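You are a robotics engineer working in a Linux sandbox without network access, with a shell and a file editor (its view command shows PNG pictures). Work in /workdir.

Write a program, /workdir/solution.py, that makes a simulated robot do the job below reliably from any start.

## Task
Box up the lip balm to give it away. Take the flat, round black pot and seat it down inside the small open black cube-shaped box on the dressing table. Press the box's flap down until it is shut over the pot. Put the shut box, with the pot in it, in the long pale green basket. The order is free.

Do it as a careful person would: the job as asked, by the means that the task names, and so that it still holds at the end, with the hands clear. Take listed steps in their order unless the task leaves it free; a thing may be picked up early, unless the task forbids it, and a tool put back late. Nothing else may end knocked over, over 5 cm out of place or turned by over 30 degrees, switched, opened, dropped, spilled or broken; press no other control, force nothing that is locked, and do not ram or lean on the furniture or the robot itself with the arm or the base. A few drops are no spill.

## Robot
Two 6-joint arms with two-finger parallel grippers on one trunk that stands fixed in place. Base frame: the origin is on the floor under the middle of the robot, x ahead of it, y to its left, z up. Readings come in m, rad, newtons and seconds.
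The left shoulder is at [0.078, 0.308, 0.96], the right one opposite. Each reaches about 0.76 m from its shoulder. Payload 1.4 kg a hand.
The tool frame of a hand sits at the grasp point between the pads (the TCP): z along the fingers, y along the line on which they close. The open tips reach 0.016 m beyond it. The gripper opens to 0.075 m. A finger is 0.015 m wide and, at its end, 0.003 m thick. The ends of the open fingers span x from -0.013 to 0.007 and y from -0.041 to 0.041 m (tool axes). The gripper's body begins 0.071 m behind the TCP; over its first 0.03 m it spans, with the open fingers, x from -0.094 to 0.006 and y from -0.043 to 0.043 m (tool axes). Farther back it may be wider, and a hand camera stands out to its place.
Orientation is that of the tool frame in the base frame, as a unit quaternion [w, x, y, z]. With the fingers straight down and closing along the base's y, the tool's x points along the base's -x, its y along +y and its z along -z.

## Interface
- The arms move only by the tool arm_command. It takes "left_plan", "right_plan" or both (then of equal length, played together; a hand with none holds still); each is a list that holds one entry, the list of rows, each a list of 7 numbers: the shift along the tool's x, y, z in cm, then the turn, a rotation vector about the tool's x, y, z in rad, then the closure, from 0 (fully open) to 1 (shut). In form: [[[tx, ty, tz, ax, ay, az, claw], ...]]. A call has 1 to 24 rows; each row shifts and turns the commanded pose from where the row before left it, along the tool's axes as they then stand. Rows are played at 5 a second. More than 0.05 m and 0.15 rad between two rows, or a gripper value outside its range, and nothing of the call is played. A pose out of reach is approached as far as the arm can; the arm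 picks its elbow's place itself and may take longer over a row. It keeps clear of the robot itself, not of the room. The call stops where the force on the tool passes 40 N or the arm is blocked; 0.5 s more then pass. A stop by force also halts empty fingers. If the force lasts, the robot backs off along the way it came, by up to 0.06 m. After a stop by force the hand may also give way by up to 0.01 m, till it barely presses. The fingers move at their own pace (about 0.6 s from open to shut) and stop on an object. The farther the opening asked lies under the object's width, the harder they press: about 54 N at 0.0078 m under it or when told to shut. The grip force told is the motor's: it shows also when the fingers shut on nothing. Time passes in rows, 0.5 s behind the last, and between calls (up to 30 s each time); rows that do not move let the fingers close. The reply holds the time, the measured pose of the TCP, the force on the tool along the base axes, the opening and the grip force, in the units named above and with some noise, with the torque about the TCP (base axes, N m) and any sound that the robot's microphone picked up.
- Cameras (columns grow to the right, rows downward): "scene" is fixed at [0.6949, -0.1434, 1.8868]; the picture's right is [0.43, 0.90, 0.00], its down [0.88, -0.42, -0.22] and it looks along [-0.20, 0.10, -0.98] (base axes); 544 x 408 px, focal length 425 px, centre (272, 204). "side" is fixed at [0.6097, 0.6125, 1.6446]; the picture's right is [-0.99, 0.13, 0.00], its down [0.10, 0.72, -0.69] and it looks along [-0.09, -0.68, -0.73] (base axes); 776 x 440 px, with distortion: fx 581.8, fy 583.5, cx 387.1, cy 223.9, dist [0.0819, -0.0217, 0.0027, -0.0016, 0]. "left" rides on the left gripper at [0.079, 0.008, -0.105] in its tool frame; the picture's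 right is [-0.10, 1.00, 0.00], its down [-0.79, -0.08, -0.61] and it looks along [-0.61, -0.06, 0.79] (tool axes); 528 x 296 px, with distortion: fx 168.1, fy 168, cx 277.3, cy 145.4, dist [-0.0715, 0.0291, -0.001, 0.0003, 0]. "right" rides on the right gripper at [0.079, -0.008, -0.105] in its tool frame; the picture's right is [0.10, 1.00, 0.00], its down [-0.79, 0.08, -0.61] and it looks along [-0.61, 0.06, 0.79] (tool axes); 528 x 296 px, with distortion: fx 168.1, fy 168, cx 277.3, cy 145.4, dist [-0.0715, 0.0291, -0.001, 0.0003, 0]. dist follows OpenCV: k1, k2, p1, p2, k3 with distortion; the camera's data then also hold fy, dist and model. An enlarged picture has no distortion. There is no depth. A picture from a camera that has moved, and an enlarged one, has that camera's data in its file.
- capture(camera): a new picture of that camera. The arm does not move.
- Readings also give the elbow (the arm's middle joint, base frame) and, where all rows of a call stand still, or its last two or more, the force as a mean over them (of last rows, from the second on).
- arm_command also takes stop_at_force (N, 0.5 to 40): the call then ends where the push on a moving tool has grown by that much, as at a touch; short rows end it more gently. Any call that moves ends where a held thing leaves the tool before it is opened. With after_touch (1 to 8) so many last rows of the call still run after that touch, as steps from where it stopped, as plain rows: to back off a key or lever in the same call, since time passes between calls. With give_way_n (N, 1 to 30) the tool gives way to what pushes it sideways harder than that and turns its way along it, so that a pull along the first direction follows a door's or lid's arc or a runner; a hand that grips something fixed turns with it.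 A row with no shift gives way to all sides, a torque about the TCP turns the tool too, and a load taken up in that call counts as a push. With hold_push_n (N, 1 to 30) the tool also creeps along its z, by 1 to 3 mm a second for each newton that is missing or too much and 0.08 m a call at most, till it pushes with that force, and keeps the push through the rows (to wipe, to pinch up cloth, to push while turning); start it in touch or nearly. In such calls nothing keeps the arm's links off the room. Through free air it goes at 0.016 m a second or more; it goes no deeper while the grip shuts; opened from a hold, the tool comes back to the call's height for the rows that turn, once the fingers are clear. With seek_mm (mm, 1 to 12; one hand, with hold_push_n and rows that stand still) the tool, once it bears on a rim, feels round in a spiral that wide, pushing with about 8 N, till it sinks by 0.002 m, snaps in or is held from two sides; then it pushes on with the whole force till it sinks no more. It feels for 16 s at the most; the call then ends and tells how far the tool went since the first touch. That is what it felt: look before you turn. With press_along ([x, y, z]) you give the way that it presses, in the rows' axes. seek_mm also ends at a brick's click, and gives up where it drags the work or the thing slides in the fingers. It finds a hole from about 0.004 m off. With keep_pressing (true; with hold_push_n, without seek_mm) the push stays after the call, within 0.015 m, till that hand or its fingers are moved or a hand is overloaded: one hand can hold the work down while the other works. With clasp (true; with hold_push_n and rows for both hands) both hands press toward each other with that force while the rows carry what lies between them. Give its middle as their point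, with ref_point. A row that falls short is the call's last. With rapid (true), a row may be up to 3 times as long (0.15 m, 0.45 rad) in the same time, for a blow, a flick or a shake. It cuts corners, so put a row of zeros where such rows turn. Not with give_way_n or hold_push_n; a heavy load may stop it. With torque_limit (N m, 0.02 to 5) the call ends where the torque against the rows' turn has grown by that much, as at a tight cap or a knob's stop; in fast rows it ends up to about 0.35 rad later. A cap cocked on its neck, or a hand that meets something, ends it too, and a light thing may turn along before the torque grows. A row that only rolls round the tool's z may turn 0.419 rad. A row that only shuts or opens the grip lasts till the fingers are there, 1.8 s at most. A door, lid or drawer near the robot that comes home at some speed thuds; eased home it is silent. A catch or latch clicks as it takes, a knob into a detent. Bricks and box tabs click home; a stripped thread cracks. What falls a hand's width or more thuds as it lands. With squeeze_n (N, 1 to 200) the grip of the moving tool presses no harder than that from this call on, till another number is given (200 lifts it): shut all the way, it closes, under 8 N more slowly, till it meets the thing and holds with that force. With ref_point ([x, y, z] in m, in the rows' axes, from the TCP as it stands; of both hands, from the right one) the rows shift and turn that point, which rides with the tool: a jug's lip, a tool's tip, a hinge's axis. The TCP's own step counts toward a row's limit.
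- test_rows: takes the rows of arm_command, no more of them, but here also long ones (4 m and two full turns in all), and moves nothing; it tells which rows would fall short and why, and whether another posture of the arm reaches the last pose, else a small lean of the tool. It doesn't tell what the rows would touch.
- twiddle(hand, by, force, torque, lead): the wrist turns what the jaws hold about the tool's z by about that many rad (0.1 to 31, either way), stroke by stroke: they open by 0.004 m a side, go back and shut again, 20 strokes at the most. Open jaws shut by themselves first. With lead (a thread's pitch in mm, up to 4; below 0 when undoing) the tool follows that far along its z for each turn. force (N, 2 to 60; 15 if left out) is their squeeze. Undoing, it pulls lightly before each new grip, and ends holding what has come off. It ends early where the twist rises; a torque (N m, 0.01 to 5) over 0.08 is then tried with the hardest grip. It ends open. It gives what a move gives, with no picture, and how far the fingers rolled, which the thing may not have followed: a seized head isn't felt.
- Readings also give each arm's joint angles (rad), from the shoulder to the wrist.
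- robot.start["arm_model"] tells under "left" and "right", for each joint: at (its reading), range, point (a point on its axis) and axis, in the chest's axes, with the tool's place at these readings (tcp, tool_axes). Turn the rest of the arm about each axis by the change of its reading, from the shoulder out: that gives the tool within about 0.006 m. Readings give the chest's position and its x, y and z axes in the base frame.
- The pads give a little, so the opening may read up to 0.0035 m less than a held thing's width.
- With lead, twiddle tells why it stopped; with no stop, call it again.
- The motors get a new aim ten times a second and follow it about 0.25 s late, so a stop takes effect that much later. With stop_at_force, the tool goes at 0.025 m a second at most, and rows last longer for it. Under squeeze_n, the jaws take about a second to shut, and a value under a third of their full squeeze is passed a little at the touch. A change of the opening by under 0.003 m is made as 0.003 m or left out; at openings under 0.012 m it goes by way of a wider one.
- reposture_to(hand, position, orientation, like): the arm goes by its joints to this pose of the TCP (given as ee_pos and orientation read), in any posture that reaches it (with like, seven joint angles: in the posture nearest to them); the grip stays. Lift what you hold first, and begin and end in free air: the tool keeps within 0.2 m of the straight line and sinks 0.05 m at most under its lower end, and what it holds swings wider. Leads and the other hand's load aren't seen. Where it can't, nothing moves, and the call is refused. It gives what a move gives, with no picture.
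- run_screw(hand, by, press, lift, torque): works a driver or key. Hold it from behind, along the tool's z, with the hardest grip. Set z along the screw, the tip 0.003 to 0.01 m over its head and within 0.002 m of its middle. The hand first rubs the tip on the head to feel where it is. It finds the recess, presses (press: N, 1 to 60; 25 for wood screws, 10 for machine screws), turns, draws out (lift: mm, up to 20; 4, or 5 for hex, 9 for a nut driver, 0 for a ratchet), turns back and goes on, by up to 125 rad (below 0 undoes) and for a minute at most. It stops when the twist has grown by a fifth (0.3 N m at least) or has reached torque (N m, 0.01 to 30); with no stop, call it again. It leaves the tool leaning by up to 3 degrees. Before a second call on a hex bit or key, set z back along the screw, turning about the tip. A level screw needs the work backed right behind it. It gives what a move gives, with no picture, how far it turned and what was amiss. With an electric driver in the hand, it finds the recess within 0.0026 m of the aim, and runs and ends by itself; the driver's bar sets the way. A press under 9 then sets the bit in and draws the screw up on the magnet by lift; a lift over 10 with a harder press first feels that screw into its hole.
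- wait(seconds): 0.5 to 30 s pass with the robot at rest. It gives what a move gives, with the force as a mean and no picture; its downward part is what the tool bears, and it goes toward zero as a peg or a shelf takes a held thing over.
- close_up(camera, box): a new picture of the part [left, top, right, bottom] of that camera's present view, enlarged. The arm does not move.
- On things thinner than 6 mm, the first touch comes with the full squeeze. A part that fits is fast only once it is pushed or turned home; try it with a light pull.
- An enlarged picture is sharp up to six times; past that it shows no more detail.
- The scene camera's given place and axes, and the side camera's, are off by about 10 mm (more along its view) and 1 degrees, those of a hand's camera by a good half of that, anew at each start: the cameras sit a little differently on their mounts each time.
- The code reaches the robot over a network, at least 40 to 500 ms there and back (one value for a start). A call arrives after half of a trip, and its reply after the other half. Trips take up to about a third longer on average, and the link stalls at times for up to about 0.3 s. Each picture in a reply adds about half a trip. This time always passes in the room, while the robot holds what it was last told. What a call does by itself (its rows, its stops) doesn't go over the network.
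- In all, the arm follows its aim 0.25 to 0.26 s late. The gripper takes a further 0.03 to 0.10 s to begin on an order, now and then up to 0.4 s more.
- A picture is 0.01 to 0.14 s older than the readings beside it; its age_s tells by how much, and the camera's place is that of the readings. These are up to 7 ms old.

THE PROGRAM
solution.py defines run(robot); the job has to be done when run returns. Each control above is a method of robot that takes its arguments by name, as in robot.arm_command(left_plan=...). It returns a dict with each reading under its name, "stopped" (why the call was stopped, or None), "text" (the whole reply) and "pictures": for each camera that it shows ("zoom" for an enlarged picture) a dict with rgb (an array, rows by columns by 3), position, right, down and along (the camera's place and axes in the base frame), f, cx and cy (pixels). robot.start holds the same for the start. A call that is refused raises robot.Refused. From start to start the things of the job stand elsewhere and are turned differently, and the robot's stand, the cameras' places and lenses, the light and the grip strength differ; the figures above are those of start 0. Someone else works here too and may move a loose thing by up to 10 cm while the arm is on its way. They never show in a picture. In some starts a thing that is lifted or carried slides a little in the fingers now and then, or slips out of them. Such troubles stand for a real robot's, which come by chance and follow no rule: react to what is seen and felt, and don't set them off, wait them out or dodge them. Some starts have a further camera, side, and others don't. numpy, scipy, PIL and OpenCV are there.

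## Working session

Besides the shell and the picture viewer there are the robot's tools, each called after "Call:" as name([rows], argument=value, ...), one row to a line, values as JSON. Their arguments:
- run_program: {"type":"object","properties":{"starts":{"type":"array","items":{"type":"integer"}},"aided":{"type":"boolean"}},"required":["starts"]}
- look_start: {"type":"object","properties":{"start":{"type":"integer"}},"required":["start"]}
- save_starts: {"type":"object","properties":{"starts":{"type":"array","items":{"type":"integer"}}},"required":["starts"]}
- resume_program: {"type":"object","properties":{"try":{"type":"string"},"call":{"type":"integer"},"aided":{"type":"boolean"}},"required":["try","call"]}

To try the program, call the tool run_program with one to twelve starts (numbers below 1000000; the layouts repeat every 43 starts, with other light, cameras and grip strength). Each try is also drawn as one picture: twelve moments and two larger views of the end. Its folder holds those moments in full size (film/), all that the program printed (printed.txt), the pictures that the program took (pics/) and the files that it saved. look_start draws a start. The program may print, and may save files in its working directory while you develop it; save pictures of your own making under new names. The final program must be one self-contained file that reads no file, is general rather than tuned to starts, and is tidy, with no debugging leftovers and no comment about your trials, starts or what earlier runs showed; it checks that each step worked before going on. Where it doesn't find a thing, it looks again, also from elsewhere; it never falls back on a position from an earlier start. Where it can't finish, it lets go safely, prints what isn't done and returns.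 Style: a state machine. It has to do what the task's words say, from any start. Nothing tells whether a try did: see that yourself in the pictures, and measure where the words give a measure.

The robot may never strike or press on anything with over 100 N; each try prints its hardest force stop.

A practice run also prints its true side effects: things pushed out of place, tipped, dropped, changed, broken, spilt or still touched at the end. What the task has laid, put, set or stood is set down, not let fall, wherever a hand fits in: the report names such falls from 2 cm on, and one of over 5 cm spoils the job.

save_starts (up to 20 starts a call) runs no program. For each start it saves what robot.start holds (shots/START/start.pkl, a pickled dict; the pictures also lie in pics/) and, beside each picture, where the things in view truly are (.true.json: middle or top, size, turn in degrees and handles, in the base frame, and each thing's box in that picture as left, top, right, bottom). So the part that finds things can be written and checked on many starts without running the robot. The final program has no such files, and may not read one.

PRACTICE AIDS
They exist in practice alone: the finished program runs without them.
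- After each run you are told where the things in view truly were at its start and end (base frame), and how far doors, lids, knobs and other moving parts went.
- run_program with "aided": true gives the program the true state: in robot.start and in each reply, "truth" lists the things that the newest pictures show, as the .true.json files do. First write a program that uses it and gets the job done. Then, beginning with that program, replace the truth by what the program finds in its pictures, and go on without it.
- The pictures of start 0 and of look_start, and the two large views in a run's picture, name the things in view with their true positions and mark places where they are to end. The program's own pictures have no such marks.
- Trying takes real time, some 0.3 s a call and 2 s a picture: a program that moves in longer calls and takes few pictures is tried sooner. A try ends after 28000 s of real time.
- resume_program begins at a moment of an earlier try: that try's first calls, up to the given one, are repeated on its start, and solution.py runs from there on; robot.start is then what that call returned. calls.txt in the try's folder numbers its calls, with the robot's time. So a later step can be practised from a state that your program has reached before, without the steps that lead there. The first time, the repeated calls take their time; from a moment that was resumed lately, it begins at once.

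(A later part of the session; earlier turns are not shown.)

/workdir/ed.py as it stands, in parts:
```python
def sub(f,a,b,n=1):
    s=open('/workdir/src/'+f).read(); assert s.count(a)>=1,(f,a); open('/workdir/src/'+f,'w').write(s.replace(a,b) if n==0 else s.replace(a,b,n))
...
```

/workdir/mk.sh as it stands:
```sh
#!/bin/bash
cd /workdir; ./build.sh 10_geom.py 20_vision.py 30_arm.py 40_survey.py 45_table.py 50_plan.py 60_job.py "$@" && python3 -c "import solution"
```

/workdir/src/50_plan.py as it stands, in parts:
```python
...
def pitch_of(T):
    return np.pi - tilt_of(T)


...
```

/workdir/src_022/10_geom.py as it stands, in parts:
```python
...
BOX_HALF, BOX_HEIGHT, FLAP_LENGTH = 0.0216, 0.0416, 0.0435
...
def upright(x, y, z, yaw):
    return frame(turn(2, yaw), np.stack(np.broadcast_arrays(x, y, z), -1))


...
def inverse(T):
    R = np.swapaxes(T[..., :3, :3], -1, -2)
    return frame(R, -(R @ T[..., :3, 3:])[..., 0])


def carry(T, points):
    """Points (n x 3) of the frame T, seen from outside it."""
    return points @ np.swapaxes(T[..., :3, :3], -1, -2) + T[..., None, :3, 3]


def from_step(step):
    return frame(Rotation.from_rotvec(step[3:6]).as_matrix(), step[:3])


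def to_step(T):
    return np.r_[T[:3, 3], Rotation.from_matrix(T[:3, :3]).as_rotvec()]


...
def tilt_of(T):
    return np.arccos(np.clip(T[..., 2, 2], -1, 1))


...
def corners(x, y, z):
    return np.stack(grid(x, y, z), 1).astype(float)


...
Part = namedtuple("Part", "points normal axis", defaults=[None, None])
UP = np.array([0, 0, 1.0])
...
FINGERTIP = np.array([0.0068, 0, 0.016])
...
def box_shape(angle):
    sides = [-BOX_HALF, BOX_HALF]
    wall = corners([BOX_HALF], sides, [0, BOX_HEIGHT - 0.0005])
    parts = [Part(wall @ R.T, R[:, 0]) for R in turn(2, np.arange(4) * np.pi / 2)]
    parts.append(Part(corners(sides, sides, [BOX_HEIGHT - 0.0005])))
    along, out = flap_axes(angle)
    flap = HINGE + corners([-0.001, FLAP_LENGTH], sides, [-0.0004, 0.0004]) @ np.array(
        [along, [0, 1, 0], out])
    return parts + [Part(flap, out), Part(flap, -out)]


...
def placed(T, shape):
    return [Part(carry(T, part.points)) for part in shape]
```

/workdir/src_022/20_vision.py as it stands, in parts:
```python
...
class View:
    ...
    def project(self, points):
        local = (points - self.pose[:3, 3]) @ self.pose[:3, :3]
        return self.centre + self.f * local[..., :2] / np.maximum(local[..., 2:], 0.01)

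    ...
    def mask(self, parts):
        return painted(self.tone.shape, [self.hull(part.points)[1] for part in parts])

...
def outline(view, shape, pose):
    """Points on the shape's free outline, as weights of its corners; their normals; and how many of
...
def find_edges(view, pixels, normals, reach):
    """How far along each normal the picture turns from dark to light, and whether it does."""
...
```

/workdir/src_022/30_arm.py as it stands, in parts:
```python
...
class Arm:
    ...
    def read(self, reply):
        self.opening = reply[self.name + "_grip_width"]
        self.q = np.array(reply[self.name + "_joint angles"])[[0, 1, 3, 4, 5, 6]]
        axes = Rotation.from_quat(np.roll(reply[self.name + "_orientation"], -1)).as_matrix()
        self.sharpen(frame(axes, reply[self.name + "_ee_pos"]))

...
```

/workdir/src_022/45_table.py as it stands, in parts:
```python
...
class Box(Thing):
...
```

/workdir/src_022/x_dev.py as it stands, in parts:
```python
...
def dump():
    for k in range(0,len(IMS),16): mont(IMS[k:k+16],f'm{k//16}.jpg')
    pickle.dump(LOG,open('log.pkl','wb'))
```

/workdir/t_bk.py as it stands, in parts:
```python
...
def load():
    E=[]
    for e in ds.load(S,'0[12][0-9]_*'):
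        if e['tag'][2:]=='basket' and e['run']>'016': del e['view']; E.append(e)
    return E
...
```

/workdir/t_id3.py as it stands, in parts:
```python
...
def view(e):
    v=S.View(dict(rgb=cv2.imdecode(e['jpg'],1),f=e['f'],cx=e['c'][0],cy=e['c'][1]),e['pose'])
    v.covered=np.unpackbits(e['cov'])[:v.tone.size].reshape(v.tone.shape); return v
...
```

```bash
cd /workdir && cut -c1-210 runs/023_start160/out.txt | sed -n '1,45p;85,260p'
```

```text
SURVEY t=0 real=0 
    filled 0.065
    #0 scene 0.07 0.06 0.11 0.26 0.09 0.37 0.12 hits 68 fl 2 sd [1.8 2.6 6.5]
    #1 scene 1.15 0.88 0.82 0.53 0.83 0.90 0.24 hits 173 fl 106 sd [0.5 0.6 3.2]
    #2 scene 0.10 0.09 0.16 0.16 0.19 0.17 0.99 hits 113 fl 0 sd [0.7 1.7 5.1]
  pot [636.  199.7 752. ] box (array([607.3,   5. , 750. ]), 129, 105, array([86. , 43.5, 48. , -2.7])) packed False shut False | pot=([0.63, 0.2, 0.764], -90.0, 0) box=([0.6, 0.003, 0.77], 38.0, 0) flap=105.0
GET_BEARINGS t=6 real=10 
    #3 cal left 0.40 0.86 0.86 0.86 0.87 hits 221 fl 0 sd [0.7 0.3 0.2]
    #4 l box 1.07 1.06 0.63 0.87 hits 148 fl 105 sd [0.6 0.2 0.5]
      miss [ 1.7 11.4  1.5  0.4  0.2 -3.7] yaw 129
    #5 cal right 0.47 0.91 0.91 0.91 0.91 hits 214 fl 0 sd [0.6 0.4 0.2]
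    #6 r box 0.95 hits 120 fl 105 sd [0.3 0.8 0.6]
      miss [ 8.3  3.7  1.3 -0.2 -2.4  0.5] yaw 128
SURVEY t=36 real=32 
    filled 0.062
    #7 scene 0.07 0.07 0.09 0.31 0.10 0.26 0.12 hits 52 fl 105 sd [ 6.9  2.5 15.2]
    #8 scene 1.17 0.89 0.83 0.52 0.92 0.88 0.23 hits 175 fl 106 sd [0.6 0.7 3.4]
    #9 scene 0.11 0.09 0.15 0.15 0.21 0.18 1.00 hits 114 fl 0 sd [0.7 1.7 4.9]
  pot [636.  199.7 752. ] box (array([607.3,   5. , 750. ]), 129, 105, array([86.6, 44. , 49.3, -3.5])) packed False shut False | pot=([0.63, 0.2, 0.764], -90.0, 0) box=([0.6, 0.003, 0.77], 38.0, 0) flap=105.0
CHOOSE t=36 real=38 
FETCH_POT t=36 real=48 left 13.3 w=0.037
    #10 l box 1.06 hits 167 fl 106 sd [0.5 0.2 0.5]
      miss [-0.8  0.  -0.5  0.4 -0.3 -1.1] yaw 129
    #11 l pot 0.97 hits 148 fl 0 sd [0.6 0.2 0.4]
      miss [ 1.6  4.2 -2.1  0.1 -0.6  0. ] yaw -0
  !! Trouble in fetch_pot: there is no way to bring the pot into the box
RECOVER t=54 real=59 
SURVEY t=54 real=59 
    filled 0.062
    #12 scene 0.07 0.07 0.09 0.27 0.09 0.34 0.11 hits 62 fl 3 sd [1.6 2.3 5.8]
    #13 scene 1.17 0.77 0.81 0.52 0.85 0.91 0.22 hits 175 fl 106 sd [0.6 0.7 3.3]
    #14 scene 0.15 0.15 0.14 0.09 0.19 0.17 0.99 hits 113 fl 0 sd [0.6 1.5 4.6]
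  pot [636.  199.7 752. ] box (array([607.3,   5. , 750. ]), 129, 106, array([86.7, 37.7, 48.9, -3.8])) packed False shut False | pot=([0.63, 0.2, 0.764], -90.0, 0) box=([0.6, 0.003, 0.77], 38.0, 0) flap=105.0
CHOOSE t=60 real=69 
FETCH_POT t=60 real=75 left 13.5 w=0.037
    #15 l box 1.08 hits 171 fl 106 sd [0.5 0.2 0.5]
      miss [-2.2  4.1  1.6  0.2 -0.2 -0.8] yaw 129
    #16 l pot 0.96 hits 149 fl 0 sd [0.6 0.2 0.4]
      miss [ 0.9  4.8 -1.5  0.  -0.8  0. ] yaw -0
  !! Trouble in fetch_pot: there is no way to bring the pot into the box
RECOVER t=79 real=89 
SURVEY t=79 real=89 
    filled 0.062
    #17 scene 0.08 0.10 0.11 0.28 0.10 0.37 0.13 hits 68 fl 2 sd [1.5 2.2 5.6]
    #18 scene 1.15 0.89 0.82 0.54 0.84 0.92 0.22 hits 173 fl 106 sd [0.6 0.7 3.2]
      miss [-0.9 -0.2  1.4  0.3  0.2 -0. ] yaw -0
      settle False [-0.1 -0.5 -0.3] calls 1
      grip moved hand [-0.4 -0.2 -1.4]
    #33 held 1.00 hits 129 fl 0 sd [0.4 0.1 0.2]
      slid [-0.6 -0.   0.8  0.1 -0.   0. ] tip [-1.3 -0.   9.5] pitch 35 w 36.0 pot=([0.626, 0.199, 0.815], -90.0, 2) box=([0.6, 0.003, 0.77], 38.0, 0) flap=105.0
SEAT_POT t=188 real=241 
  over_box p35 sw-20 hinge rel 177
    #34 held 0.84 hits 109 fl 0 sd [0.4 0.1 0.2]
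      slid [ 0.1 -0.  -0.1 -0.1  0.2  0. ] tip [-1.5 -0.   9.6] pitch 35 w 36.0 pot=([0.602, 0.005, 0.886], -129.0, 5) box=([0.6, 0.003, 0.77], 38.0, 0) flap=105.0
  over_box p35 sw-20 hinge rel 177
    #35 l box 1.00 hits 151 fl 105 sd [0.3 0.1 0.3]
      miss [-0.6  0.9  1.9  0.2  0.3  0.2] yaw 129
  over_box p35 sw-20 hinge rel 177
    #36 l box 0.99 hits 154 fl 105 sd [0.3 0.1 0.2]
      miss [-1.2  2.4 -0.1  0.1  0.3 -0.1] yaw 129
      settle False [-0.8  0.1  3.2] calls 5
    #37 l box 1.00 hits 156 fl 105 sd [0.3 0.1 0.3]
      miss [ 0.7 -0.5 -0.   0.  -0.   0.1] yaw 129
      settle False [-0.  -0.3 -1. ] calls 5
    #38 l box 1.00 hits 152 fl 105 sd [0.4 0.1 0.3]
      miss [ 0.4 -0.1  0.1  0.  -0.2  0. ] yaw 129
      settle True [ 0.2 -0.  -1.2] calls 0
      dip 17.4 lead 14 [-0.9 -0.5 40.5] False
      dip 5.3 lead 9 [-0.1  0.2 35.6] False
    #39 l box 0.99 hits 149 fl 106 sd [0.3 0.2 0.2]
      lowered True [ 0.1 -0.8 31.7] box moved [ 0.2 -0.2  0.3 -0.   0.3  0.2] pot=([0.6, 0.005, 0.794], -129.0, 0) box=([0.6, 0.003, 0.77], 39.0, 1) flap=105.0
  let_go at [607.3   5.6 782. ] in box [ 0.4 -0.9 32. ]
SURVEY t=238 real=309 
    filled 0.141
    #40 scene 0.08 0.07 0.11 0.19 0.08 0.34 0.11 hits 64 fl -0 sd [2.  2.9 7.2]
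    #41 scene 1.14 0.87 0.81 0.33 0.91 0.56 0.23 hits 172 fl 106 sd [0.4 0.8 3.4]
  pot None box (array([607.1,   4.9, 750. ]), 131, 105, array([ 84.2,  42.9,  48.5, -14.8])) packed True shut False | pot=([0.6, 0.005, 0.763], -128.0, 0) box=([0.6, 0.003, 0.77], 40.0, 0) flap=104.8
CHOOSE t=247 real=321 
SHUT_FLAP t=247 real=322 right 0.4 w=None
    #42 r box 0.65 1.12 0.91 0.78 hits 178 fl 104 sd [0.3 0.3 0.2]
      miss [ 1.2  0.4  0.1 -0.5 -0.5 -1.3] yaw 131
    #43 r box 1.00 hits 156 fl 105 sd [0.2 0.3 0.2]
      miss [-4.2  0.7  0.7 -0.2  0.6  0.6] yaw 130
   says ['heard: click']
    #44 r box 0.80 0.82 0.92 0.98 0.86 0.82 0.60 hits 158 fl 75 sd [0.2 0.4 0.2]
      miss [-0.5 -0.1  0.7  0.5 -0.1 -0.5] yaw 131
SURVEY t=276 real=342 
    #45 scene 0.08 0.07 0.11 0.33 0.09 0.36 0.12 hits 65 fl 2 sd [1.7 2.5 6.3]
    #46 scene 0.96 0.93 0.94 1.03 1.03 0.99 0.21 hits 200 fl -8 sd [0.5 0.9 3.3]
    #47 scene 0.36 0.09 0.29 0.33 0.36 0.43 0.07 hits 72 fl 3 sd [2.1 4.  7.1]
  pot None box (array([607.2,   5.1, 750. ]), -50, 0, False) packed True shut True | pot=([0.6, 0.005, 0.763], -128.0, 0) box=([0.6, 0.003, 0.77], 40.0, 0) flap=-0.0
CHOOSE t=284 real=354 
DELIVER t=284 real=355 right 2.0 w=0.0432
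    #48 r basket 0.67 0.33 0.51 0.53 0.45 0.49 0.53 0.65 0.68 0.68 hits 84 fl 0 sd [0.7 0.3 0.4]
      miss [-68.7 -22.4 -26.3   0.2   0.9  -0.1] yaw 140
    #49 r basket 0.83 0.67 0.82 0.68 0.40 0.64 0.85 0.38 0.85 0.84 hits 121 fl 0 sd [0.3 1.1 0.8]
      miss [ 3.7  6.  -1.   0.4  0.4  0.4] yaw 140
    #50 r box 0.99 hits 157 fl -1 sd [0.4 0.6 0.4]
      miss [ 3.9 -3.1  0.3 -1.1 -0.1 -0.4] yaw 130
  take box p45 sw11 tip [-0.  0. 32.]
      lookout p47 sw11 tip [ 0.5  0.3 67.3] low 25
    #51 r box 1.04 hits 171 fl -2 sd [0.2 0.4 0.2]
      miss [-3.9 -1.   1.3 -2.3 -0.2  0.1] yaw 130
    #52 r box 0.96 hits 150 fl -2 sd [0.2 0.3 0.2]
      miss [ 0.9 -0.2 -0.5 -0.1 -0.  -0.1] yaw 130
      settle True [ 1.4  0.7 -0.1] calls 0
      grip moved hand [2.2 1.3 1. ]
      grip moved hand [ 0.   0.1 -0. ]
    #53 held 0.90 hits 125 fl -1 sd [0.3 0.4 0.2]
      slid [ 0.6 -2.2  0.7 -0.4 -0.2 -0. ] tip [-0.4 -2.4 33.2] pitch 45 w 42.5 pot=([0.6, 0.001, 0.787], -128.0, 1) box=([0.598, 0.0, 0.794], 39.0, 1) flap=-0.0
    #54 r basket 0.80 0.80 0.78 0.68 0.66 0.68 0.80 0.78 0.80 0.80 hits 51 fl 0 sd [1.  1.5 0.7]
      miss [ 2.8  0.1 -1.3  1.5 -0.3 -0.2] yaw 140
    #55 feel_load 0.75 hits 109 fl -2 sd [0.9 0.4 0.3]
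  !! Trouble in feel_load: the box has slid to the very fingertips
RECOVER t=337 real=410 
  set_down [607.    5.2 750. ] p47 sw9 cost 0.0 tilt 0
  let_go at [608.3   5.5 749.1] in box [ 0.   0.  -0.9]
SURVEY t=354 real=429 
    #56 scene 0.09 0.06 0.11 0.22 0.08 0.35 0.11 hits 66 fl 2 sd [1.6 2.3 5.9]
    #57 scene 0.97 0.94 0.94 0.91 1.04 1.07 0.17 hits 235 fl 5 sd [0.5 0.6 2.9]
  pot None box (array([605.2,   4. , 750. ]), 37, 0, False) packed True shut True | pot=([0.599, 0.003, 0.763], -131.0, 0) box=([0.598, 0.002, 0.77], 37.0, 0) flap=-0.0
CHOOSE t=362 real=439 
DELIVER t=362 real=439 right 1.7 w=0.0432
    #58 r basket 0.70 0.31 0.55 0.55 0.26 0.49 0.46 0.49 0.70 0.69 hits 90 fl 0 sd [0.6 0.3 0.4]
      miss [ 5.8  4.3 -1.8  0.9 -1.1 -1.1] yaw 142
    #59 r box 1.05 hits 175 fl -2 sd [0.4 0.6 0.4]
      miss [ 0.2 -2.3  2.6  0.4  0.7 -0.9] yaw 127
  take box p45 sw8 tip [-0.  0. 32.]
      lookout p47 sw8 tip [ 0.5  0.3 67.3] low 25
    #60 r box 1.04 hits 169 fl -2 sd [0.2 0.5 0.2]
      miss [-3.6 -2.1 -0.9 -2.3 -0.1  0.4] yaw 127
    #61 r box 0.96 hits 146 fl -2 sd [0.2 0.3 0.1]
      miss [ 0.5 -0.6  0.2 -0.   0.  -0.4] yaw 127
      settle False [ 0.3 -1.1 -0.8] calls 1
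      grip moved hand [-0.5  0.4 -0.9]
      grip moved hand [0. 0. 0.]
    #62 held 0.93 hits 124 fl -1 sd [0.3 0.4 0.1]
      slid [ 0.1 -0.7 -0.2 -0.2  0.3  0.3] tip [-0.3  0.8 30.6] pitch 44 w 42.5 pot=([0.596, -0.001, 0.786], -131.0, 1) box=([0.596, -0.002, 0.793], 36.0, 1) flap=0.0
    #63 r basket 0.79 0.77 0.79 0.68 0.68 0.77 0.67 0.55 0.66 0.79 hits 53 fl 0 sd [0.8 1.4 0.6]
      miss [ 2.7 -0.5 -2.3  1.7 -0.2 -0.4] yaw 141
    #64 feel_load 0.79 hits 112 fl -2 sd [0.9 0.7 0.5]
  !! Trouble in feel_load: the box has slid to the very fingertips
RECOVER t=411 real=488 
  set_down [605.2   4.2 750. ] p45 sw3 cost 0.0 tilt 0
  let_go at [602.9   4.4 747.4] in box [-0.  -0.  -2.6]
SURVEY t=429 real=512 
    #65 scene 0.07 0.07 0.08 0.32 0.09 0.35 0.11 hits 65 fl 2 sd [1.7 2.5 6.3]
    #66 scene 0.96 0.91 0.92 0.88 1.01 1.04 0.21 hits 229 fl 5 sd [0.8 0.6 2.9]
  pot None box (array([601.3,   0.6, 750. ]), 33, 0, False) packed True shut True | pot=([0.595, 0.0, 0.763], -135.0, 0) box=([0.594, -0.001, 0.77], 32.0, 0) flap=-0.0
CHOOSE t=436 real=522 
DELIVER t=436 real=522 right 1.5 w=0.0432
    #67 r basket 0.85 0.71 0.83 0.67 0.40 0.65 0.85 0.39 0.84 0.84 hits 121 fl 0 sd [0.3 0.7 0.5]
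      miss [ 0.3  1.9 -1.4  1.1 -0.3 -1.1] yaw 142
    #68 r box 0.87 hits 136 fl -2 sd [0.3 1.1 0.6]
      miss [ 3.2 -2.3  2.  -0.8 -0.6  1.3] yaw 123
  take box p45 sw4 tip [-0.  0. 32.]
      lookout p47 sw4 tip [ 0.5  0.3 67.3] low 25
    #69 r box 1.02 hits 168 fl -2 sd [0.2 0.5 0.2]
      miss [-2.7 -0.7  0.2 -1.7 -0.3 -1. ] yaw 123
    #70 r box 0.97 hits 151 fl -2 sd [0.2 0.3 0.2]
      miss [ 0.2 -0.5  0.3 -0.  -0.1 -0.5] yaw 123
      settle True [ 1.6  1.  -0.4] calls 0
      grip moved hand [0.9 0.8 0.3]
      grip moved hand [ 0.1 -0.1  0. ]
    #71 held 0.90 hits 124 fl -2 sd [0.3 0.4 0.1]
      slid [ 0.4 -1.6  0.1 -0.7 -0.1  0.4] tip [-0.4 -1.7 33. ] pitch 45 w 42.5 pot=([0.592, -0.003, 0.786], -136.0, 1) box=([0.592, -0.005, 0.794], 32.0, 1) flap=0.0
    #72 r basket 0.78 0.75 0.80 0.68 0.66 0.73 0.65 0.66 0.61 0.78 hits 51 fl 0 sd [0.8 1.4 0.7]
      miss [ 0.1  2.3 -1.9  1.4 -0.5 -0.4] yaw 141
    #73 feel_load 0.76 hits 111 fl -2 sd [0.9 0.4 0.2]
  !! Trouble in feel_load: the box has slid to the very fingertips
RECOVER t=480 real=567 
  set_down [601.4   0.3 750. ] p47 sw0 cost 0.0 tilt 0
  let_go at [598.8   0.2 747.9] in box [ 0.   0.  -2.1]
SURVEY t=497 real=582 
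    #74 scene 0.09 0.08 0.09 0.23 0.10 0.36 0.11 hits 64 fl 2 sd [1.9 2.8 7.1]
    #75 scene 0.99 0.93 0.92 0.88 1.03 1.07 0.20 hits 232 fl 5 sd [0.8 0.6 2.9]
    #76 scene 0.24 0.16 0.35 0.36 0.39 0.44 0.07 hits 75 fl 3 sd [2.1 3.9 7. ]
  pot None box (array([600.4,  -4.9, 750. ]), 28, 0, False) packed True shut True | pot=([0.594, -0.005, 0.763], -140.0, 0) box=([0.594, -0.007, 0.77], 28.0, 0) flap=-0.0
CHOOSE t=504 real=592 
DELIVER t=504 real=593 right 1.8 w=0.0432
    #77 r basket 0.88 0.76 0.89 0.62 0.38 0.62 0.88 0.88 0.88 0.88 hits 128 fl 0 sd [0.3 0.6 0.5]
      miss [ 8.1 -0.9 -1.7  0.5 -0.4 -0.8] yaw 142
    #78 r box 0.87 hits 116 fl 0 sd [0.3 1.2 0.7]
      miss [ 3.2 -3.1  1.1  0.3 -0.2 -0.3] yaw 118
  take box p45 sw-0 tip [-0.  0. 32.]
      lookout p47 sw-0 tip [ 0.5  0.3 67.3] low 25
    #79 r box 1.04 hits 177 fl -3 sd [0.2 0.4 0.2]
      miss [-1.   0.2  1.5 -1.7 -0.3  0.6] yaw 118
    #80 r box 1.00 hits 159 fl -2 sd [0.1 0.3 0.1]
      miss [-2.8 -0.6  0.   0.1  0.1 -0.6] yaw 118
      settle True [ 0.9  0.1 -0.4] calls 0
      grip moved hand [3.4 0.5 2.5]
      grip moved hand [ 0.1 -0.   0. ]
    #81 held 1.03 hits 145 fl -1 sd [0.3 0.4 0.1]
      slid [ 0.2 -1.   0.  -0.5  0.1  0.3] tip [-0.4 -3.7 34.8] pitch 45 w 42.5 pot=([0.589, -0.01, 0.786], -140.0, 0) box=([0.589, -0.011, 0.793], 27.0, 0) flap=0.0
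    #82 r basket 0.85 0.84 0.87 0.66 0.68 0.72 0.82 0.84 0.62 0.85 hits 54 fl 0 sd [0.7 1.3 0.7]
      miss [ 1.8  2.5 -1.4  1.4 -0.3 -0.6] yaw 141
    #83 feel_load 0.76 hits 106 fl 0 sd [0.3 0.5 0.2]
  !! Trouble in feel_load: the box has slid to the very fingertips
RECOVER t=549 real=631 
  set_down [600.7  -5.8 750. ] p48 sw-4 cost 0.0 tilt 0
  let_go at [599.8  -9.2 747.3] in box [-0.  -0.  -2.7]
SURVEY t=567 real=648 
    #84 scene 0.09 0.07 0.11 0.21 0.09 0.35 0.10 hits 62 fl 2 sd [2.  3.  7.5]
    #85 scene 0.99 0.90 0.90 0.86 1.04 1.06 0.21 hits 227 fl 6 sd [0.8 0.6 2.9]
  pot None box (array([597.5, -11. , 750. ]), 24, 0, False) packed True shut True | pot=([0.591, -0.012, 0.763], -144.0, 0) box=([0.591, -0.013, 0.77], 24.0, 0) flap=-0.0
CHOOSE t=574 real=657 
DELIVER t=574 real=657 right 1.6 w=0.0432
    #86 r basket 0.85 0.82 0.85 0.69 0.69 0.69 0.87 0.87 0.87 0.87 hits 113 fl 0 sd [0.2 1.1 0.7]
      miss [10.1 -0.7  0.9  2.3 -1.   0.2] yaw 142
    #87 r box 0.92 hits 135 fl 2 sd [0.3 0.5 0.5]
      miss [ 4.9 -8.4 -3.4 -0.9 -0.1 -0.8] yaw 114
  take box p50 sw-4 tip [ 0.  0. 32.]
      lookout p52 sw-4 tip [ 0.5  0.3 67.3] low 25
    #88 r box 1.05 hits 180 fl -2 sd [0.2 0.4 0.2]
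      miss [-4.3  0.5  2.2 -1.9 -0.5  0.9] yaw 114
    #89 r box 0.89 hits 138 fl -2 sd [0.2 0.3 0.1]
      miss [-2.8 -1.1 -0.8  0.1 -0.  -0.6] yaw 115
      settle True [ 1.7 -0.1  0.5] calls 0
      grip moved hand [ 0.4 -0.  -0.4]
      grip moved hand [ 0.1 -0.   0. ]
```

```bash
cd /workdir && cat pick.py && python3 pick.py 023:160:53,55,62,64,71,73,81,83 && cut -c1-210 runs/023_start160/out.txt | sed -n '260,300p'; python3 - <<'E'
import pickle,numpy as np,solution as S
L=pickle.load(open('runs/023_start160/log.pkl','rb'))
for e in L:
    if e.get('n') in (53,55,62,64,71,73,81,83,90,92):
        T=e['truth']; F=e['fit']; g=S.inverse(F[0])
        print(e['n'],e['tag'],S.carry(g,S.FINGERTIP[None])[0]*1000,np.degrees(S.pitch_of(g)),[(T[k]['centre'],T[k].get('tilt')) for k in T if k=='lip balm box'])
E
```

```text
# pick.py out run:start:n,n,n ...   -> montage of tiles
import sys,cv2,numpy as np
T=[]
for a in sys.argv[1:]:
    r,s,ns=a.split(':')
    for n in map(int,ns.split(',')):
        M=cv2.imread(f'/workdir/runs/{r}_start{s}/m{n//30}.jpg'); i=n%30; t=M[222*(i//5):222*(i//5+1),396*(i%5):396*(i%5+1)].copy(); cv2.putText(t,'s'+s,(4,214),0,.5,(0,0,255),1); T.append(t)
c=min(4,len(T))
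while len(T)%c: T.append(T[0]*0)
cv2.imwrite('/tmp/a.png',np.vstack([np.hstack(T[k:k+c]) for k in range(0,len(T),c)]))
      grip moved hand [ 0.1 -0.   0. ]
    #90 held 0.93 hits 154 fl 0 sd [0.4 0.2 0.1]
      slid [-0.1  1.2 -1.1  5.8  0.2 -1. ] tip [ 0.   0.  34.8] pitch 56 w 42.5 pot=([0.589, -0.013, 0.786], -146.0, 1) box=([0.588, -0.015, 0.793], 23.0, 1) flap=-0.0
    #91 r basket 0.85 0.80 0.85 0.66 0.70 0.69 0.85 0.80 0.80 0.85 hits 46 fl 0 sd [1.3 1.5 0.7]
      miss [ 4.6  4.7 -0.4  0.6 -0.3 -1.2] yaw 142
    #92 held 0.92 hits 124 fl 0 sd [0.4 0.4 0.1]
      slid [ 0.4  0.6 -0.   0.7 -0.2  1. ] tip [-0.2 -0.1 34.9] pitch 57 w 42.5 pot=([0.687, -0.146, 0.837], -117.0, 4) box=([0.686, -0.147, 0.844], 51.0, 4) flap=-0.0
  set_down [ 690.1 -145.1  752. ] p52 sw37 cost 1.1 tilt -5
  let_go at [ 687.5 -144.8  753.1] in box [0.  0.  1.1]
SURVEY t=633 real=706 
    #93 scene 0.99 0.90 0.92 0.86 0.74 0.74 0.15 hits 146 fl 99 sd [0.9 0.7 3.4]
    #94 scene 0.09 0.06 0.08 0.22 0.08 0.25 0.18 hits 45 fl 1 sd [2.6 3.9 9.9]
  pot None box (array([ 686. , -144.8,  752. ]), 49, 0, False) packed True shut True | pot=([0.678, -0.148, 0.766], -120.0, 0) box=([0.678, -0.15, 0.773], 49.0, 0) flap=-0.0
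FINISH t=641 real=715 
Done: the pot is in the shut box, and the box is in the green basket.
53 held [-0.4 -2.4 33.2] 45.342620996799226 [([0.598, 0.0, 0.794], 1)]
55 feel_load [-0.5 -1.2 40.7] 48.15359338848907 [([0.678, -0.154, 0.838], 4)]
62 held [-0.3  0.7 30.6] 43.77596827706693 [([0.596, -0.002, 0.793], 1)]
64 feel_load [-0.6  1.8 38.5] 45.99116107440709 [([0.678, -0.154, 0.843], 4)]
71 held [-0.3 -1.8 32.9] 44.92508126447953 [([0.592, -0.005, 0.794], 1)]
73 feel_load [-0.3 -0.6 40.6] 48.17598720070963 [([0.678, -0.15, 0.839], 3)]
81 held [-0.4 -3.6 34.9] 45.50735046723959 [([0.589, -0.011, 0.793], 0)]
83 feel_load [-0.2 -2.9 35.6] 47.2843338713802 [([0.68, -0.151, 0.843], 4)]
90 held [ 0.   0.  34.8] 56.409619965720516 [([0.588, -0.015, 0.793], 1)]
92 held [-0.3  1.  35. ] 55.39974926623992 [([0.686, -0.147, 0.844], 4)]
```

View /tmp/a.png

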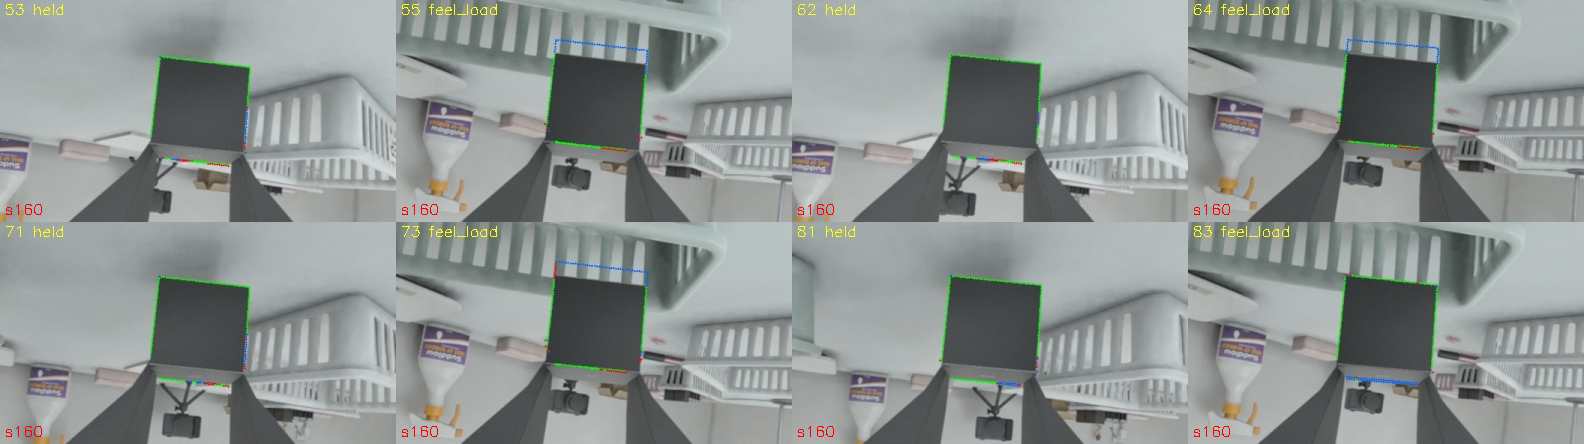

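```bash
cd /workdir && cat t_held3.py; cat mock.py; ls runs | sed 's/_start.*//' | uniq -c
```

```text
from t_held2 import *
def one(a):
    es,side,tilt,mode=a; held=es[0]['guess'][0][0]; ref=max(es,key=lambda e:e['fit'][4])['fit'][0]; res=[]; first=None
    for e in es:
        v=T.view(e); sp=[side,side,.005,tilt,tilt,1e-4,1e-4]
        fits=[S.fit(v,S.pot_shape,held@S.upright(0,0,z,0),0,sp) for z in (0,.005,-.005,-.01)]
        if mode: fits+=[S.fit(v,S.pot_shape,held@S.upright(0,0,z,0),0,sp,(2.5,2.5)) for z in np.arange(-.012,.005,.001)]
        F=max(fits,key=lambda f:f.hits and f.hits*(1-S.tilt_of(S.inverse(held)@f.pose)))
        if F.hits: held=F.pose
        if first is None: first=held
        d=S.to_step(S.inverse(first)@held); res.append((np.hypot(*d[:2])*1000,d[2]*1000,F.share,np.degrees(np.hypot(*d[3:5]))))
    return np.array(res)
if __name__=='__main__':
    Q=seqs()
    for side,tilt,mode in ((.001,.02,0),(.001,.02,1),(.001,.01,1)):
        R=Pool(2).map(one,[(es,side,tilt,mode) for es in Q.values()]); A=np.vstack([r[1:] for r in R]); B=np.vstack(R)
        print(side,tilt,mode,len(A),'h pct',np.percentile(A[:,0],[50,90,97,100]),'tilt',np.percentile(A[:,3],[50,90,97,100]),'share',np.percentile(B[:,2]*100,[0,3,10,50]))
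        for k,r in zip(Q,R):
            if r[:,0].max()>1.2 or r[:,2].min()<.6 or r[:,3].max()>1.5 or abs(r[:,1]).max()>1: print('    ',k,r[:,0],r[:,1],r[:,2]*100,r[:,3])
import solution as S,pickle,types,numpy as np
from lay import L
def job(s):
    st=pickle.load(open(f'/workdir/shots/{s}/start.pkl','rb')); j=S.Job(types.SimpleNamespace(start=st))
    p=st['pictures']['scene']; v=S.View(p,S.camera_pose(p)); l=L[s]
    j.table=t=S.Table(v); j.planner=S.Planner(t); top=t.inward>0; t.basket=S.Basket(S.find_green_basket(v,top)[1])
    sp=list(S.dark_spots(v,top)); off=min(sp,key=lambda x:np.linalg.norm(x[:2]-l['pot'][:2]))[:2]-l['pot'][:2]
    j.pot=S.Pot(S.upright(*(l['pot'][:2]+off),.752,0)); j.box=S.Box(S.upright(*(l['box'][:2]+off),.75,np.radians(l['yaw']+90)))
    for a in j.arms: a.error[6:8]=off; a.q=S.PARKED.copy()
    t.mark_clutter([j.pot,j.box]); return j
      1 004
      1 005
      2 006
      6 007
      5 008
      1 009
      2 010
      2 011
      3 012
      1 013
      2 014
      8 015
      6 016
      8 017
     10 018
     10 019
     10 020
     12 021
     12 022
     12 023
```

```bash
cd /workdir && cat t_held2.py; grep -n "def view" -A8 t_*.py | head -40
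```

```text
import sys,solution as S,ds,numpy as np,re,pickle
from multiprocessing import Pool
import t_id3 as T
np.set_printoptions(precision=1,suppress=True,linewidth=200)
def seqs():
    out={}
    for e in ds.load(S,'0[12][0-9]_*'):
        if e['run']<'019' or e['tag']!='held': continue
        txt=open('runs/'+e['run']+'/out.txt').read(); i=txt.index('#%d held'%e['n']); tk=re.findall(r'  take (\w+)',txt[:i])
        if tk[-1]!='pot' or not e['fit']: continue
        del e['view']; out.setdefault((e['run'],len(tk)),[]).append(e)
    return out
def one(a):
    es,side,tilt=a; held=es[0]['guess'][0][0]; ref=max(es,key=lambda e:e['fit'][4])['fit'][0]; res=[]
    for e in es:
        v=T.view(e)
        fits=[S.fit(v,S.pot_shape,held@S.upright(0,0,z,0),0,[side,side,.005,tilt,tilt,1e-4,1e-4]) for z in (0,.005,-.005,-.01)]
        F=max(fits,key=lambda f:f.hits and f.hits*(1-S.tilt_of(S.inverse(held)@f.pose)))
        if F.hits: held=F.pose
        d=S.to_step(S.inverse(ref)@held)[:3]*1000; res.append((np.hypot(*d[:2]),d[2],F.share))
    return np.array(res)
if __name__=='__main__':
    Q=seqs()
    for side,tilt in ((.005,.02),(.001,.02),(.0005,.02),(.0005,.01),(.0003,.01)):
        R=Pool(2).map(one,[(es,side,tilt) for es in Q.values()]); A=np.vstack(R)
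        print(side,tilt,len(A),'h pct',np.percentile(A[:,0],[50,90,97,100]),'share',np.percentile(A[:,2]*100,[0,3,10,50]))
        for k,r in zip(Q,R):
            if r[:,0].max()>1.8 or r[:,2].min()<.55: print('    ',k,r[:,0],r[:,1],r[:,2]*100)
t_id3.py:19:def view(e):
t_id3.py-20-    v=S.View(dict(rgb=cv2.imdecode(e['jpg'],1),f=e['f'],cx=e['c'][0],cy=e['c'][1]),e['pose'])
t_id3.py-21-    v.covered=np.unpackbits(e['cov'])[:v.tone.size].reshape(v.tone.shape); return v
t_id3.py-22-def table(p):
t_id3.py-23-    v=S.View(p,S.camera_pose(p)); t=S.Table(v); t.basket=S.Basket(S.find_green_basket(v,t.inward>0)[1]); return t
t_id3.py-24-def one(c):
t_id3.py-25-    e,kind,shut=c['e'],c['kind'],c['shut']; v=view(e); T=e['truth']
t_id3.py-26-    lb=S.Box(None); lb.angle=0; j=types.SimpleNamespace(last_box=lb if shut else None,shut=bool(shut),pressed=bool(shut),packed=bool(c["full"] and kind!="pot"),table=table(e["cap"]))
t_id3.py-27-    t=time.process_time(); s=S.Job.identify(j,v,c['spot'],0); t=time.process_time()-t
```

```bash
cd /workdir && export OMP_NUM_THREADS=1 OPENBLAS_NUM_THREADS=1 && ./mk.sh && cat > t_held4.py <<'E'
import sys,solution as S,numpy as np,re,pickle,glob,cv2
from multiprocessing import Pool
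from functools import partial
import t_id3 as T
np.set_printoptions(precision=1,suppress=True,linewidth=200)
def cases():
    out=[]
    for d in sorted(glob.glob('runs/02[0-9]_*')+glob.glob('runs/019_*')):
        try: L=pickle.load(open(d+'/log.pkl','rb')); txt=open(d+'/out.txt').read()
        except Exception: continue
        for e in L:
            if e['tag'] not in('held','feel_load'): continue
            i=txt.index('#%d %s'%(e['n'],e['tag'])); tk=re.findall(r'  take (\w+)',txt[:i])
            held,ang=e['guess'][0]
            if d>='runs/023': held=held@S.upright(0,0,.010,0)
            out.append((d[5:],e,tk[-1],held,ang))
    return out
def light(v,shape,pose):
    m=v.mask(S.placed(pose,shape))>v.covered
    return (v.tone[m]>.55*v.light).mean() if m.any() else 1
def one(c):
    d,e,kind,held,ang=c; v=T.view(e); th=(S.Pot if kind=='pot' else S.Box)(None)
    slid=held@S.upright(0,0,np.arange(-.012,.0055,.001),0); piv=[S.from_step(np.r_[0,0,0,0,p,0])@held for p in th.pivots]
    f=partial(S.fit,v,th.shape_at,angle=ang,spread=th.give+th.freedom)
    fits=[F for F in [f(p) for p in [*slid[2::5],*piv]]+[f(p,reaches=[2.5]*2) for p in slid] if F.hits]
    return np.array([[F.hits,S.tilt_of(S.inverse(held)@F.pose),(S.inverse(held)@F.pose)[2,3],light(v,th.shape_at(F.angle),F.pose),F.share,
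        S.carry(S.inverse(F.pose),S.FINGERTIP[None])[0,2]-S.carry(S.inverse(held),S.FINGERTIP[None])[0,2]] for F in fits]).reshape(-1,6)
if __name__=='__main__':
    C=cases(); R=Pool(2).map(one,C); pickle.dump([((c[0],c[1]['n'],c[2],c[4]),r) for c,r in zip(C,R)],open('/tmp/held4.pkl','wb')); print(len(C))
E
time python3 t_held4.py; cat > t_held5.py <<'E'
import pickle,numpy as np
np.set_printoptions(precision=2,suppress=True,linewidth=200)
D=pickle.load(open('/tmp/held4.pkl','rb'))
V={'old':lambda r:r[:,0]*(1-r[:,1]),'light':lambda r:r[:,0]*(1-r[:,1]-2*r[:,3]),'prior':lambda r:r[:,0]*(1-r[:,1]-20*abs(r[:,5]))}
for k,r in D:
    if not len(r): continue
    b=[r[f(r).argmax()] for f in V.values()]
    if max(abs(x[5]) for x in b)>.0035 or np.ptp([x[5] for x in b])>.0015: print(k[:3],int(np.degrees(k[3])),' | '.join('h%d t%.0f up%.1f l%.2f s%.2f'%(x[0],np.degrees(x[1]),x[5]*1000,x[3],x[4]) for x in b))
E
python3 t_held5.py
```

```text
313
('019_start18', 43, 'box') 0 h117 t6 up3.4 l0.02 s0.85 | h117 t6 up3.4 l0.02 s0.85 | h104 t2 up0.1 l0.08 s0.71
('019_start22', 13, 'box') 104 h73 t2 up-3.5 l0.02 s0.99 | h73 t2 up-3.5 l0.02 s0.99 | h73 t2 up-3.5 l0.02 s0.99
('019_start23', 40, 'box') 0 h145 t5 up-4.0 l0.06 s0.95 | h127 t2 up-3.7 l0.01 s0.94 | h134 t2 up-1.7 l0.06 s0.87
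('019_start28', 13, 'box') 104 h176 t1 up-6.0 l0.02 s1.05 | h176 t1 up-6.0 l0.02 s1.05 | h176 t1 up-6.0 l0.02 s1.05
('020_start20', 11, 'box') 106 h69 t1 up-0.8 l0.70 s0.50 | h1 t0 up6.0 l0.75 s0.01 | h69 t1 up-0.8 l0.70 s0.50
('020_start20', 35, 'box') 0 h114 t1 up-0.0 l0.12 s0.87 | h119 t11 up2.6 l0.03 s0.80 | h114 t1 up-0.0 l0.12 s0.87
('020_start20', 37, 'box') 0 h145 t11 up2.4 l0.03 s0.97 | h145 t11 up2.4 l0.03 s0.97 | h114 t0 up0.1 l0.11 s0.95
('020_start29', 18, 'pot') 0 h124 t0 up3.5 l0.02 s0.87 | h124 t0 up3.5 l0.02 s0.87 | h124 t0 up3.5 l0.02 s0.87
('020_start30', 14, 'box') 105 h131 t0 up-0.8 l0.57 s0.79 | h9 t0 up6.0 l0.67 s0.05 | h131 t0 up-0.8 l0.57 s0.79
('020_start33', 50, 'box') 0 h116 t4 up-1.7 l0.02 s0.86 | h116 t4 up-1.7 l0.02 s0.86 | h105 t0 up0.2 l0.01 s0.65
('021_start37', 33, 'box') 0 h137 t4 up2.0 l0.02 s0.86 | h137 t4 up2.0 l0.02 s0.86 | h124 t0 up0.2 l0.03 s0.80
('021_start38', 93, 'box') 0 h131 t4 up4.6 l0.07 s0.93 | h121 t4 up7.2 l0.02 s0.86 | h131 t4 up4.6 l0.07 s0.93
('022_start38', 11, 'box') 104 h18 t1 up5.5 l0.70 s0.10 | h1 t0 up9.1 l0.74 s0.01 | h18 t1 up5.5 l0.70 s0.10
('022_start38', 12, 'box') 104 h24 t2 up12.6 l0.66 s0.13 | h23 t3 up13.2 l0.63 s0.13 | h22 t2 up1.9 l0.69 s0.13
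('022_start40', 51, 'pot') 0 h107 t0 up5.2 l0.08 s0.78 | h107 t0 up5.2 l0.08 s0.78 | h107 t0 up5.2 l0.08 s0.78
('022_start40', 67, 'box') 0 h116 t1 up5.3 l0.10 s0.79 | h135 t9 up3.2 l0.03 s0.88 | h135 t9 up3.2 l0.03 s0.88
('022_start40', 74, 'box') 0 h144 t11 up2.5 l0.02 s0.91 | h144 t11 up2.5 l0.02 s0.91 | h118 t1 up0.5 l0.09 s0.86
('022_start61', 40, 'box') 0 h139 t8 up3.0 l0.04 s0.84 | h139 t8 up3.0 l0.04 s0.84 | h114 t0 up0.1 l0.08 s0.78
('022_start83', 41, 'box') 0 h119 t1 up5.7 l0.12 s0.78 | h114 t1 up0.2 l0.08 s0.79 | h114 t1 up0.2 l0.08 s0.79
('022_start83', 43, 'box') 0 h138 t2 up-5.6 l0.10 s1.02 | h142 t8 up-3.6 l0.03 s0.87 | h138 t2 up-5.6 l0.10 s1.02
('023_start149', 15, 'box') 105 h73 t1 up-0.4 l0.78 s0.50 | h17 t1 up10.9 l0.88 s0.11 | h73 t1 up-0.4 l0.78 s0.50
('023_start149', 74, 'box') 0 h153 t0 up12.0 l0.02 s0.98 | h153 t0 up12.0 l0.02 s0.98 | h153 t0 up12.0 l0.02 s0.98
('023_start160', 55, 'box') 0 h115 t2 up7.8 l0.12 s0.72 | h115 t2 up7.8 l0.12 s0.72 | h104 t2 up0.6 l0.10 s0.75
('023_start160', 64, 'box') 0 h116 t1 up8.3 l0.13 s0.75 | h117 t12 up3.7 l0.01 s0.72 | h104 t0 up0.4 l0.10 s0.78
('023_start160', 73, 'box') 0 h116 t2 up8.2 l0.12 s0.72 | h116 t2 up8.2 l0.12 s0.72 | h102 t2 up0.7 l0.10 s0.73
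('023_start160', 83, 'box') 0 h117 t2 up8.4 l0.13 s0.71 | h106 t2 up0.8 l0.09 s0.76 | h106 t2 up0.8 l0.09 s0.76
('023_start40', 38, 'box') 0 h140 t9 up3.6 l0.03 s0.89 | h140 t9 up3.6 l0.03 s0.89 | h140 t9 up3.6 l0.03 s0.89
('023_start83', 38, 'box') 0 h118 t1 up7.0 l0.14 s0.77 | h115 t0 up0.3 l0.07 s0.76 | h115 t0 up0.3 l0.07 s0.76
('023_start83', 45, 'box') 0 h120 t0 up6.1 l0.13 s0.78 | h113 t0 up0.2 l0.08 s0.84 | h113 t0 up0.2 l0.08 s0.84
('023_start83', 47, 'box') 0 h131 t1 up-5.7 l0.09 s0.91 | h131 t1 up-5.7 l0.09 s0.91 | h120 t1 up-0.2 l0.11 s0.78
real	0m52.515s
user	1m38.315s
sys	0m0.687s
```

```bash
cd /workdir && export OMP_NUM_THREADS=1 OPENBLAS_NUM_THREADS=1 && python3 - <<'E'
from ed import *
sub('10_geom.py','''    parts.append(Part(corners(sides, sides, [BOX_HEIGHT - 0.0005])))
''','''    parts.append(Part(corners(sides, sides, [BOX_HEIGHT - 0.0005]), UP if angle < 0.3 else None))
''')
E
./mk.sh; time python3 t_held4.py; python3 t_held5.py
```

```text
313
('019_start18', 43, 'box') 0 h108 t0 up4.9 l0.10 s0.68 | h108 t5 up2.1 l0.05 s0.81 | h105 t0 up0.8 l0.08 s0.69
('019_start22', 13, 'box') 104 h73 t2 up-3.5 l0.02 s0.99 | h73 t2 up-3.5 l0.02 s0.99 | h73 t2 up-3.5 l0.02 s0.99
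('019_start28', 13, 'box') 104 h176 t1 up-6.0 l0.02 s1.05 | h176 t1 up-6.0 l0.02 s1.05 | h176 t1 up-6.0 l0.02 s1.05
('020_start20', 11, 'box') 106 h69 t1 up-0.8 l0.70 s0.50 | h1 t0 up6.0 l0.75 s0.01 | h69 t1 up-0.8 l0.70 s0.50
('020_start29', 18, 'pot') 0 h124 t0 up3.5 l0.02 s0.87 | h124 t0 up3.5 l0.02 s0.87 | h124 t0 up3.5 l0.02 s0.87
('020_start30', 14, 'box') 105 h131 t0 up-0.8 l0.57 s0.79 | h9 t0 up6.0 l0.67 s0.05 | h131 t0 up-0.8 l0.57 s0.79
('020_start31', 57, 'box') 0 h112 t1 up1.7 l0.08 s0.72 | h116 t5 up-0.1 l0.04 s0.87 | h116 t5 up-0.1 l0.04 s0.87
('020_start37', 132, 'box') 0 h114 t6 up-1.9 l0.05 s0.75 | h104 t1 up-0.3 l0.03 s0.79 | h104 t1 up-0.3 l0.03 s0.79
('021_start38', 93, 'box') 0 h121 t1 up8.6 l0.07 s0.75 | h122 t2 up6.0 l0.04 s0.89 | h125 t5 up4.5 l0.08 s0.89
('022_start38', 11, 'box') 104 h18 t1 up5.5 l0.70 s0.10 | h1 t0 up9.1 l0.74 s0.01 | h18 t1 up5.5 l0.70 s0.10
('022_start38', 12, 'box') 104 h24 t2 up12.6 l0.66 s0.13 | h23 t3 up13.2 l0.63 s0.13 | h22 t2 up1.9 l0.69 s0.13
('022_start40', 51, 'pot') 0 h107 t0 up5.2 l0.08 s0.78 | h107 t0 up5.2 l0.08 s0.78 | h107 t0 up5.2 l0.08 s0.78
('022_start40', 67, 'box') 0 h116 t1 up5.3 l0.10 s0.77 | h116 t1 up5.3 l0.10 s0.78 | h104 t0 up0.4 l0.07 s0.72
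('022_start40', 74, 'box') 0 h119 t1 up6.5 l0.13 s0.76 | h117 t0 up0.5 l0.09 s0.80 | h117 t0 up0.5 l0.09 s0.80
('022_start40', 76, 'box') 0 h143 t9 up-3.3 l0.10 s0.99 | h114 t0 up0.1 l0.02 s0.90 | h114 t0 up0.1 l0.02 s0.90
('022_start61', 40, 'box') 0 h119 t1 up5.0 l0.07 s0.72 | h119 t1 up4.7 l0.07 s0.73 | h119 t1 up-2.1 l0.10 s0.78
('022_start61', 42, 'box') 0 h141 t9 up-3.1 l0.03 s0.92 | h120 t1 up-0.4 l0.02 s0.88 | h120 t1 up-0.4 l0.02 s0.88
('022_start83', 41, 'box') 0 h119 t1 up5.7 l0.12 s0.76 | h121 t8 up1.8 l0.03 s0.93 | h110 t1 up0.3 l0.08 s0.74
('022_start83', 43, 'box') 0 h138 t2 up-5.6 l0.10 s0.92 | h138 t2 up-5.6 l0.10 s0.92 | h138 t2 up-5.6 l0.10 s0.92
('023_start149', 15, 'box') 105 h73 t1 up-0.4 l0.78 s0.50 | h17 t1 up10.9 l0.88 s0.11 | h73 t1 up-0.4 l0.78 s0.50
('023_start149', 74, 'box') 0 h153 t0 up12.0 l0.02 s0.91 | h153 t0 up12.0 l0.02 s0.91 | h153 t0 up12.0 l0.02 s0.91
('023_start160', 64, 'box') 0 h117 t1 up8.3 l0.13 s0.70 | h122 t6 up1.6 l0.07 s0.94 | h121 t4 up1.0 l0.09 s0.82
('023_start40', 38, 'box') 0 h122 t2 up5.2 l0.07 s0.81 | h122 t2 up5.2 l0.07 s0.81 | h114 t0 up0.3 l0.07 s0.78
('023_start83', 38, 'box') 0 h118 t1 up7.0 l0.14 s0.68 | h115 t0 up0.3 l0.07 s0.73 | h115 t0 up0.3 l0.07 s0.73
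('023_start83', 45, 'box') 0 h121 t0 up6.0 l0.13 s0.76 | h119 t7 up1.2 l0.05 s0.92 | h113 t0 up0.2 l0.08 s0.76
('023_start83', 47, 'box') 0 h129 t1 up-5.8 l0.09 s0.86 | h129 t1 up-5.8 l0.09 s0.86 | h120 t1 up-0.2 l0.11 s0.76
real	0m48.842s
user	1m33.238s
sys	0m0.482s
```

```bash
cd /workdir && cat > t_held6.py <<'E'
import sys,pickle,numpy as np,cv2,solution as S,t_id3 as T
from functools import partial
def draw(view,shape,pose):
    im=(255*(view.rgb/255)**.6).astype('u1').copy(); im=cv2.resize(im,None,fx=2,fy=2)
    w,n,_=S.outline(view,shape,pose); P=view.project(S.carry(pose,w@np.vstack([p.points for p in shape]))); o,c=S.find_edges(view,P,n,2.5)
    for p,oo,cc in zip(P*2+.5,o,c): cv2.circle(im,(int(p[0]+.5),int(p[1]+.5)),2,(0,255,0) if cc and abs(oo)<.9 else (255,0,0) if cc else (0,100,255),-1)
    return im
rows=[]
for a in sys.argv[1:]:
    d,n=a.split(':'); e=[e for e in pickle.load(open(f'runs/{d}/log.pkl','rb')) if e.get('n')==int(n)][0]
    held,ang=e['guess'][0]
    if d>='023': held=held@S.upright(0,0,.010,0)
    v=T.view(e); th=S.Box(None); f=partial(S.fit,v,th.shape_at,angle=ang,spread=th.give+th.freedom)
    Fs=[f(held),f(held@S.upright(0,0,-.006,0),reaches=[2.5]*2),f(S.from_step(np.r_[0,0,0,0,.15,0])@held)]
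    row=[]
    for F in Fs:
        im=draw(v,th.shape_at(F.angle),F.pose)[40:540,270:790].copy(); cv2.putText(im,'%d %.2f %s a%.0f'%(F.hits,F.share,np.round(S.to_step(S.inverse(held)@F.pose)*[1e3,1e3,1e3,57,57,57]).astype(int),np.degrees(F.angle)),(4,20),0,.55,(255,255,0),2); row.append(im)
    rows.append(np.hstack(row))
cv2.imwrite('/tmp/a.png',np.vstack(rows)[...,::-1])
E
python3 t_held6.py 023_start83:45 022_start40:67
```

```text
(no output)
```

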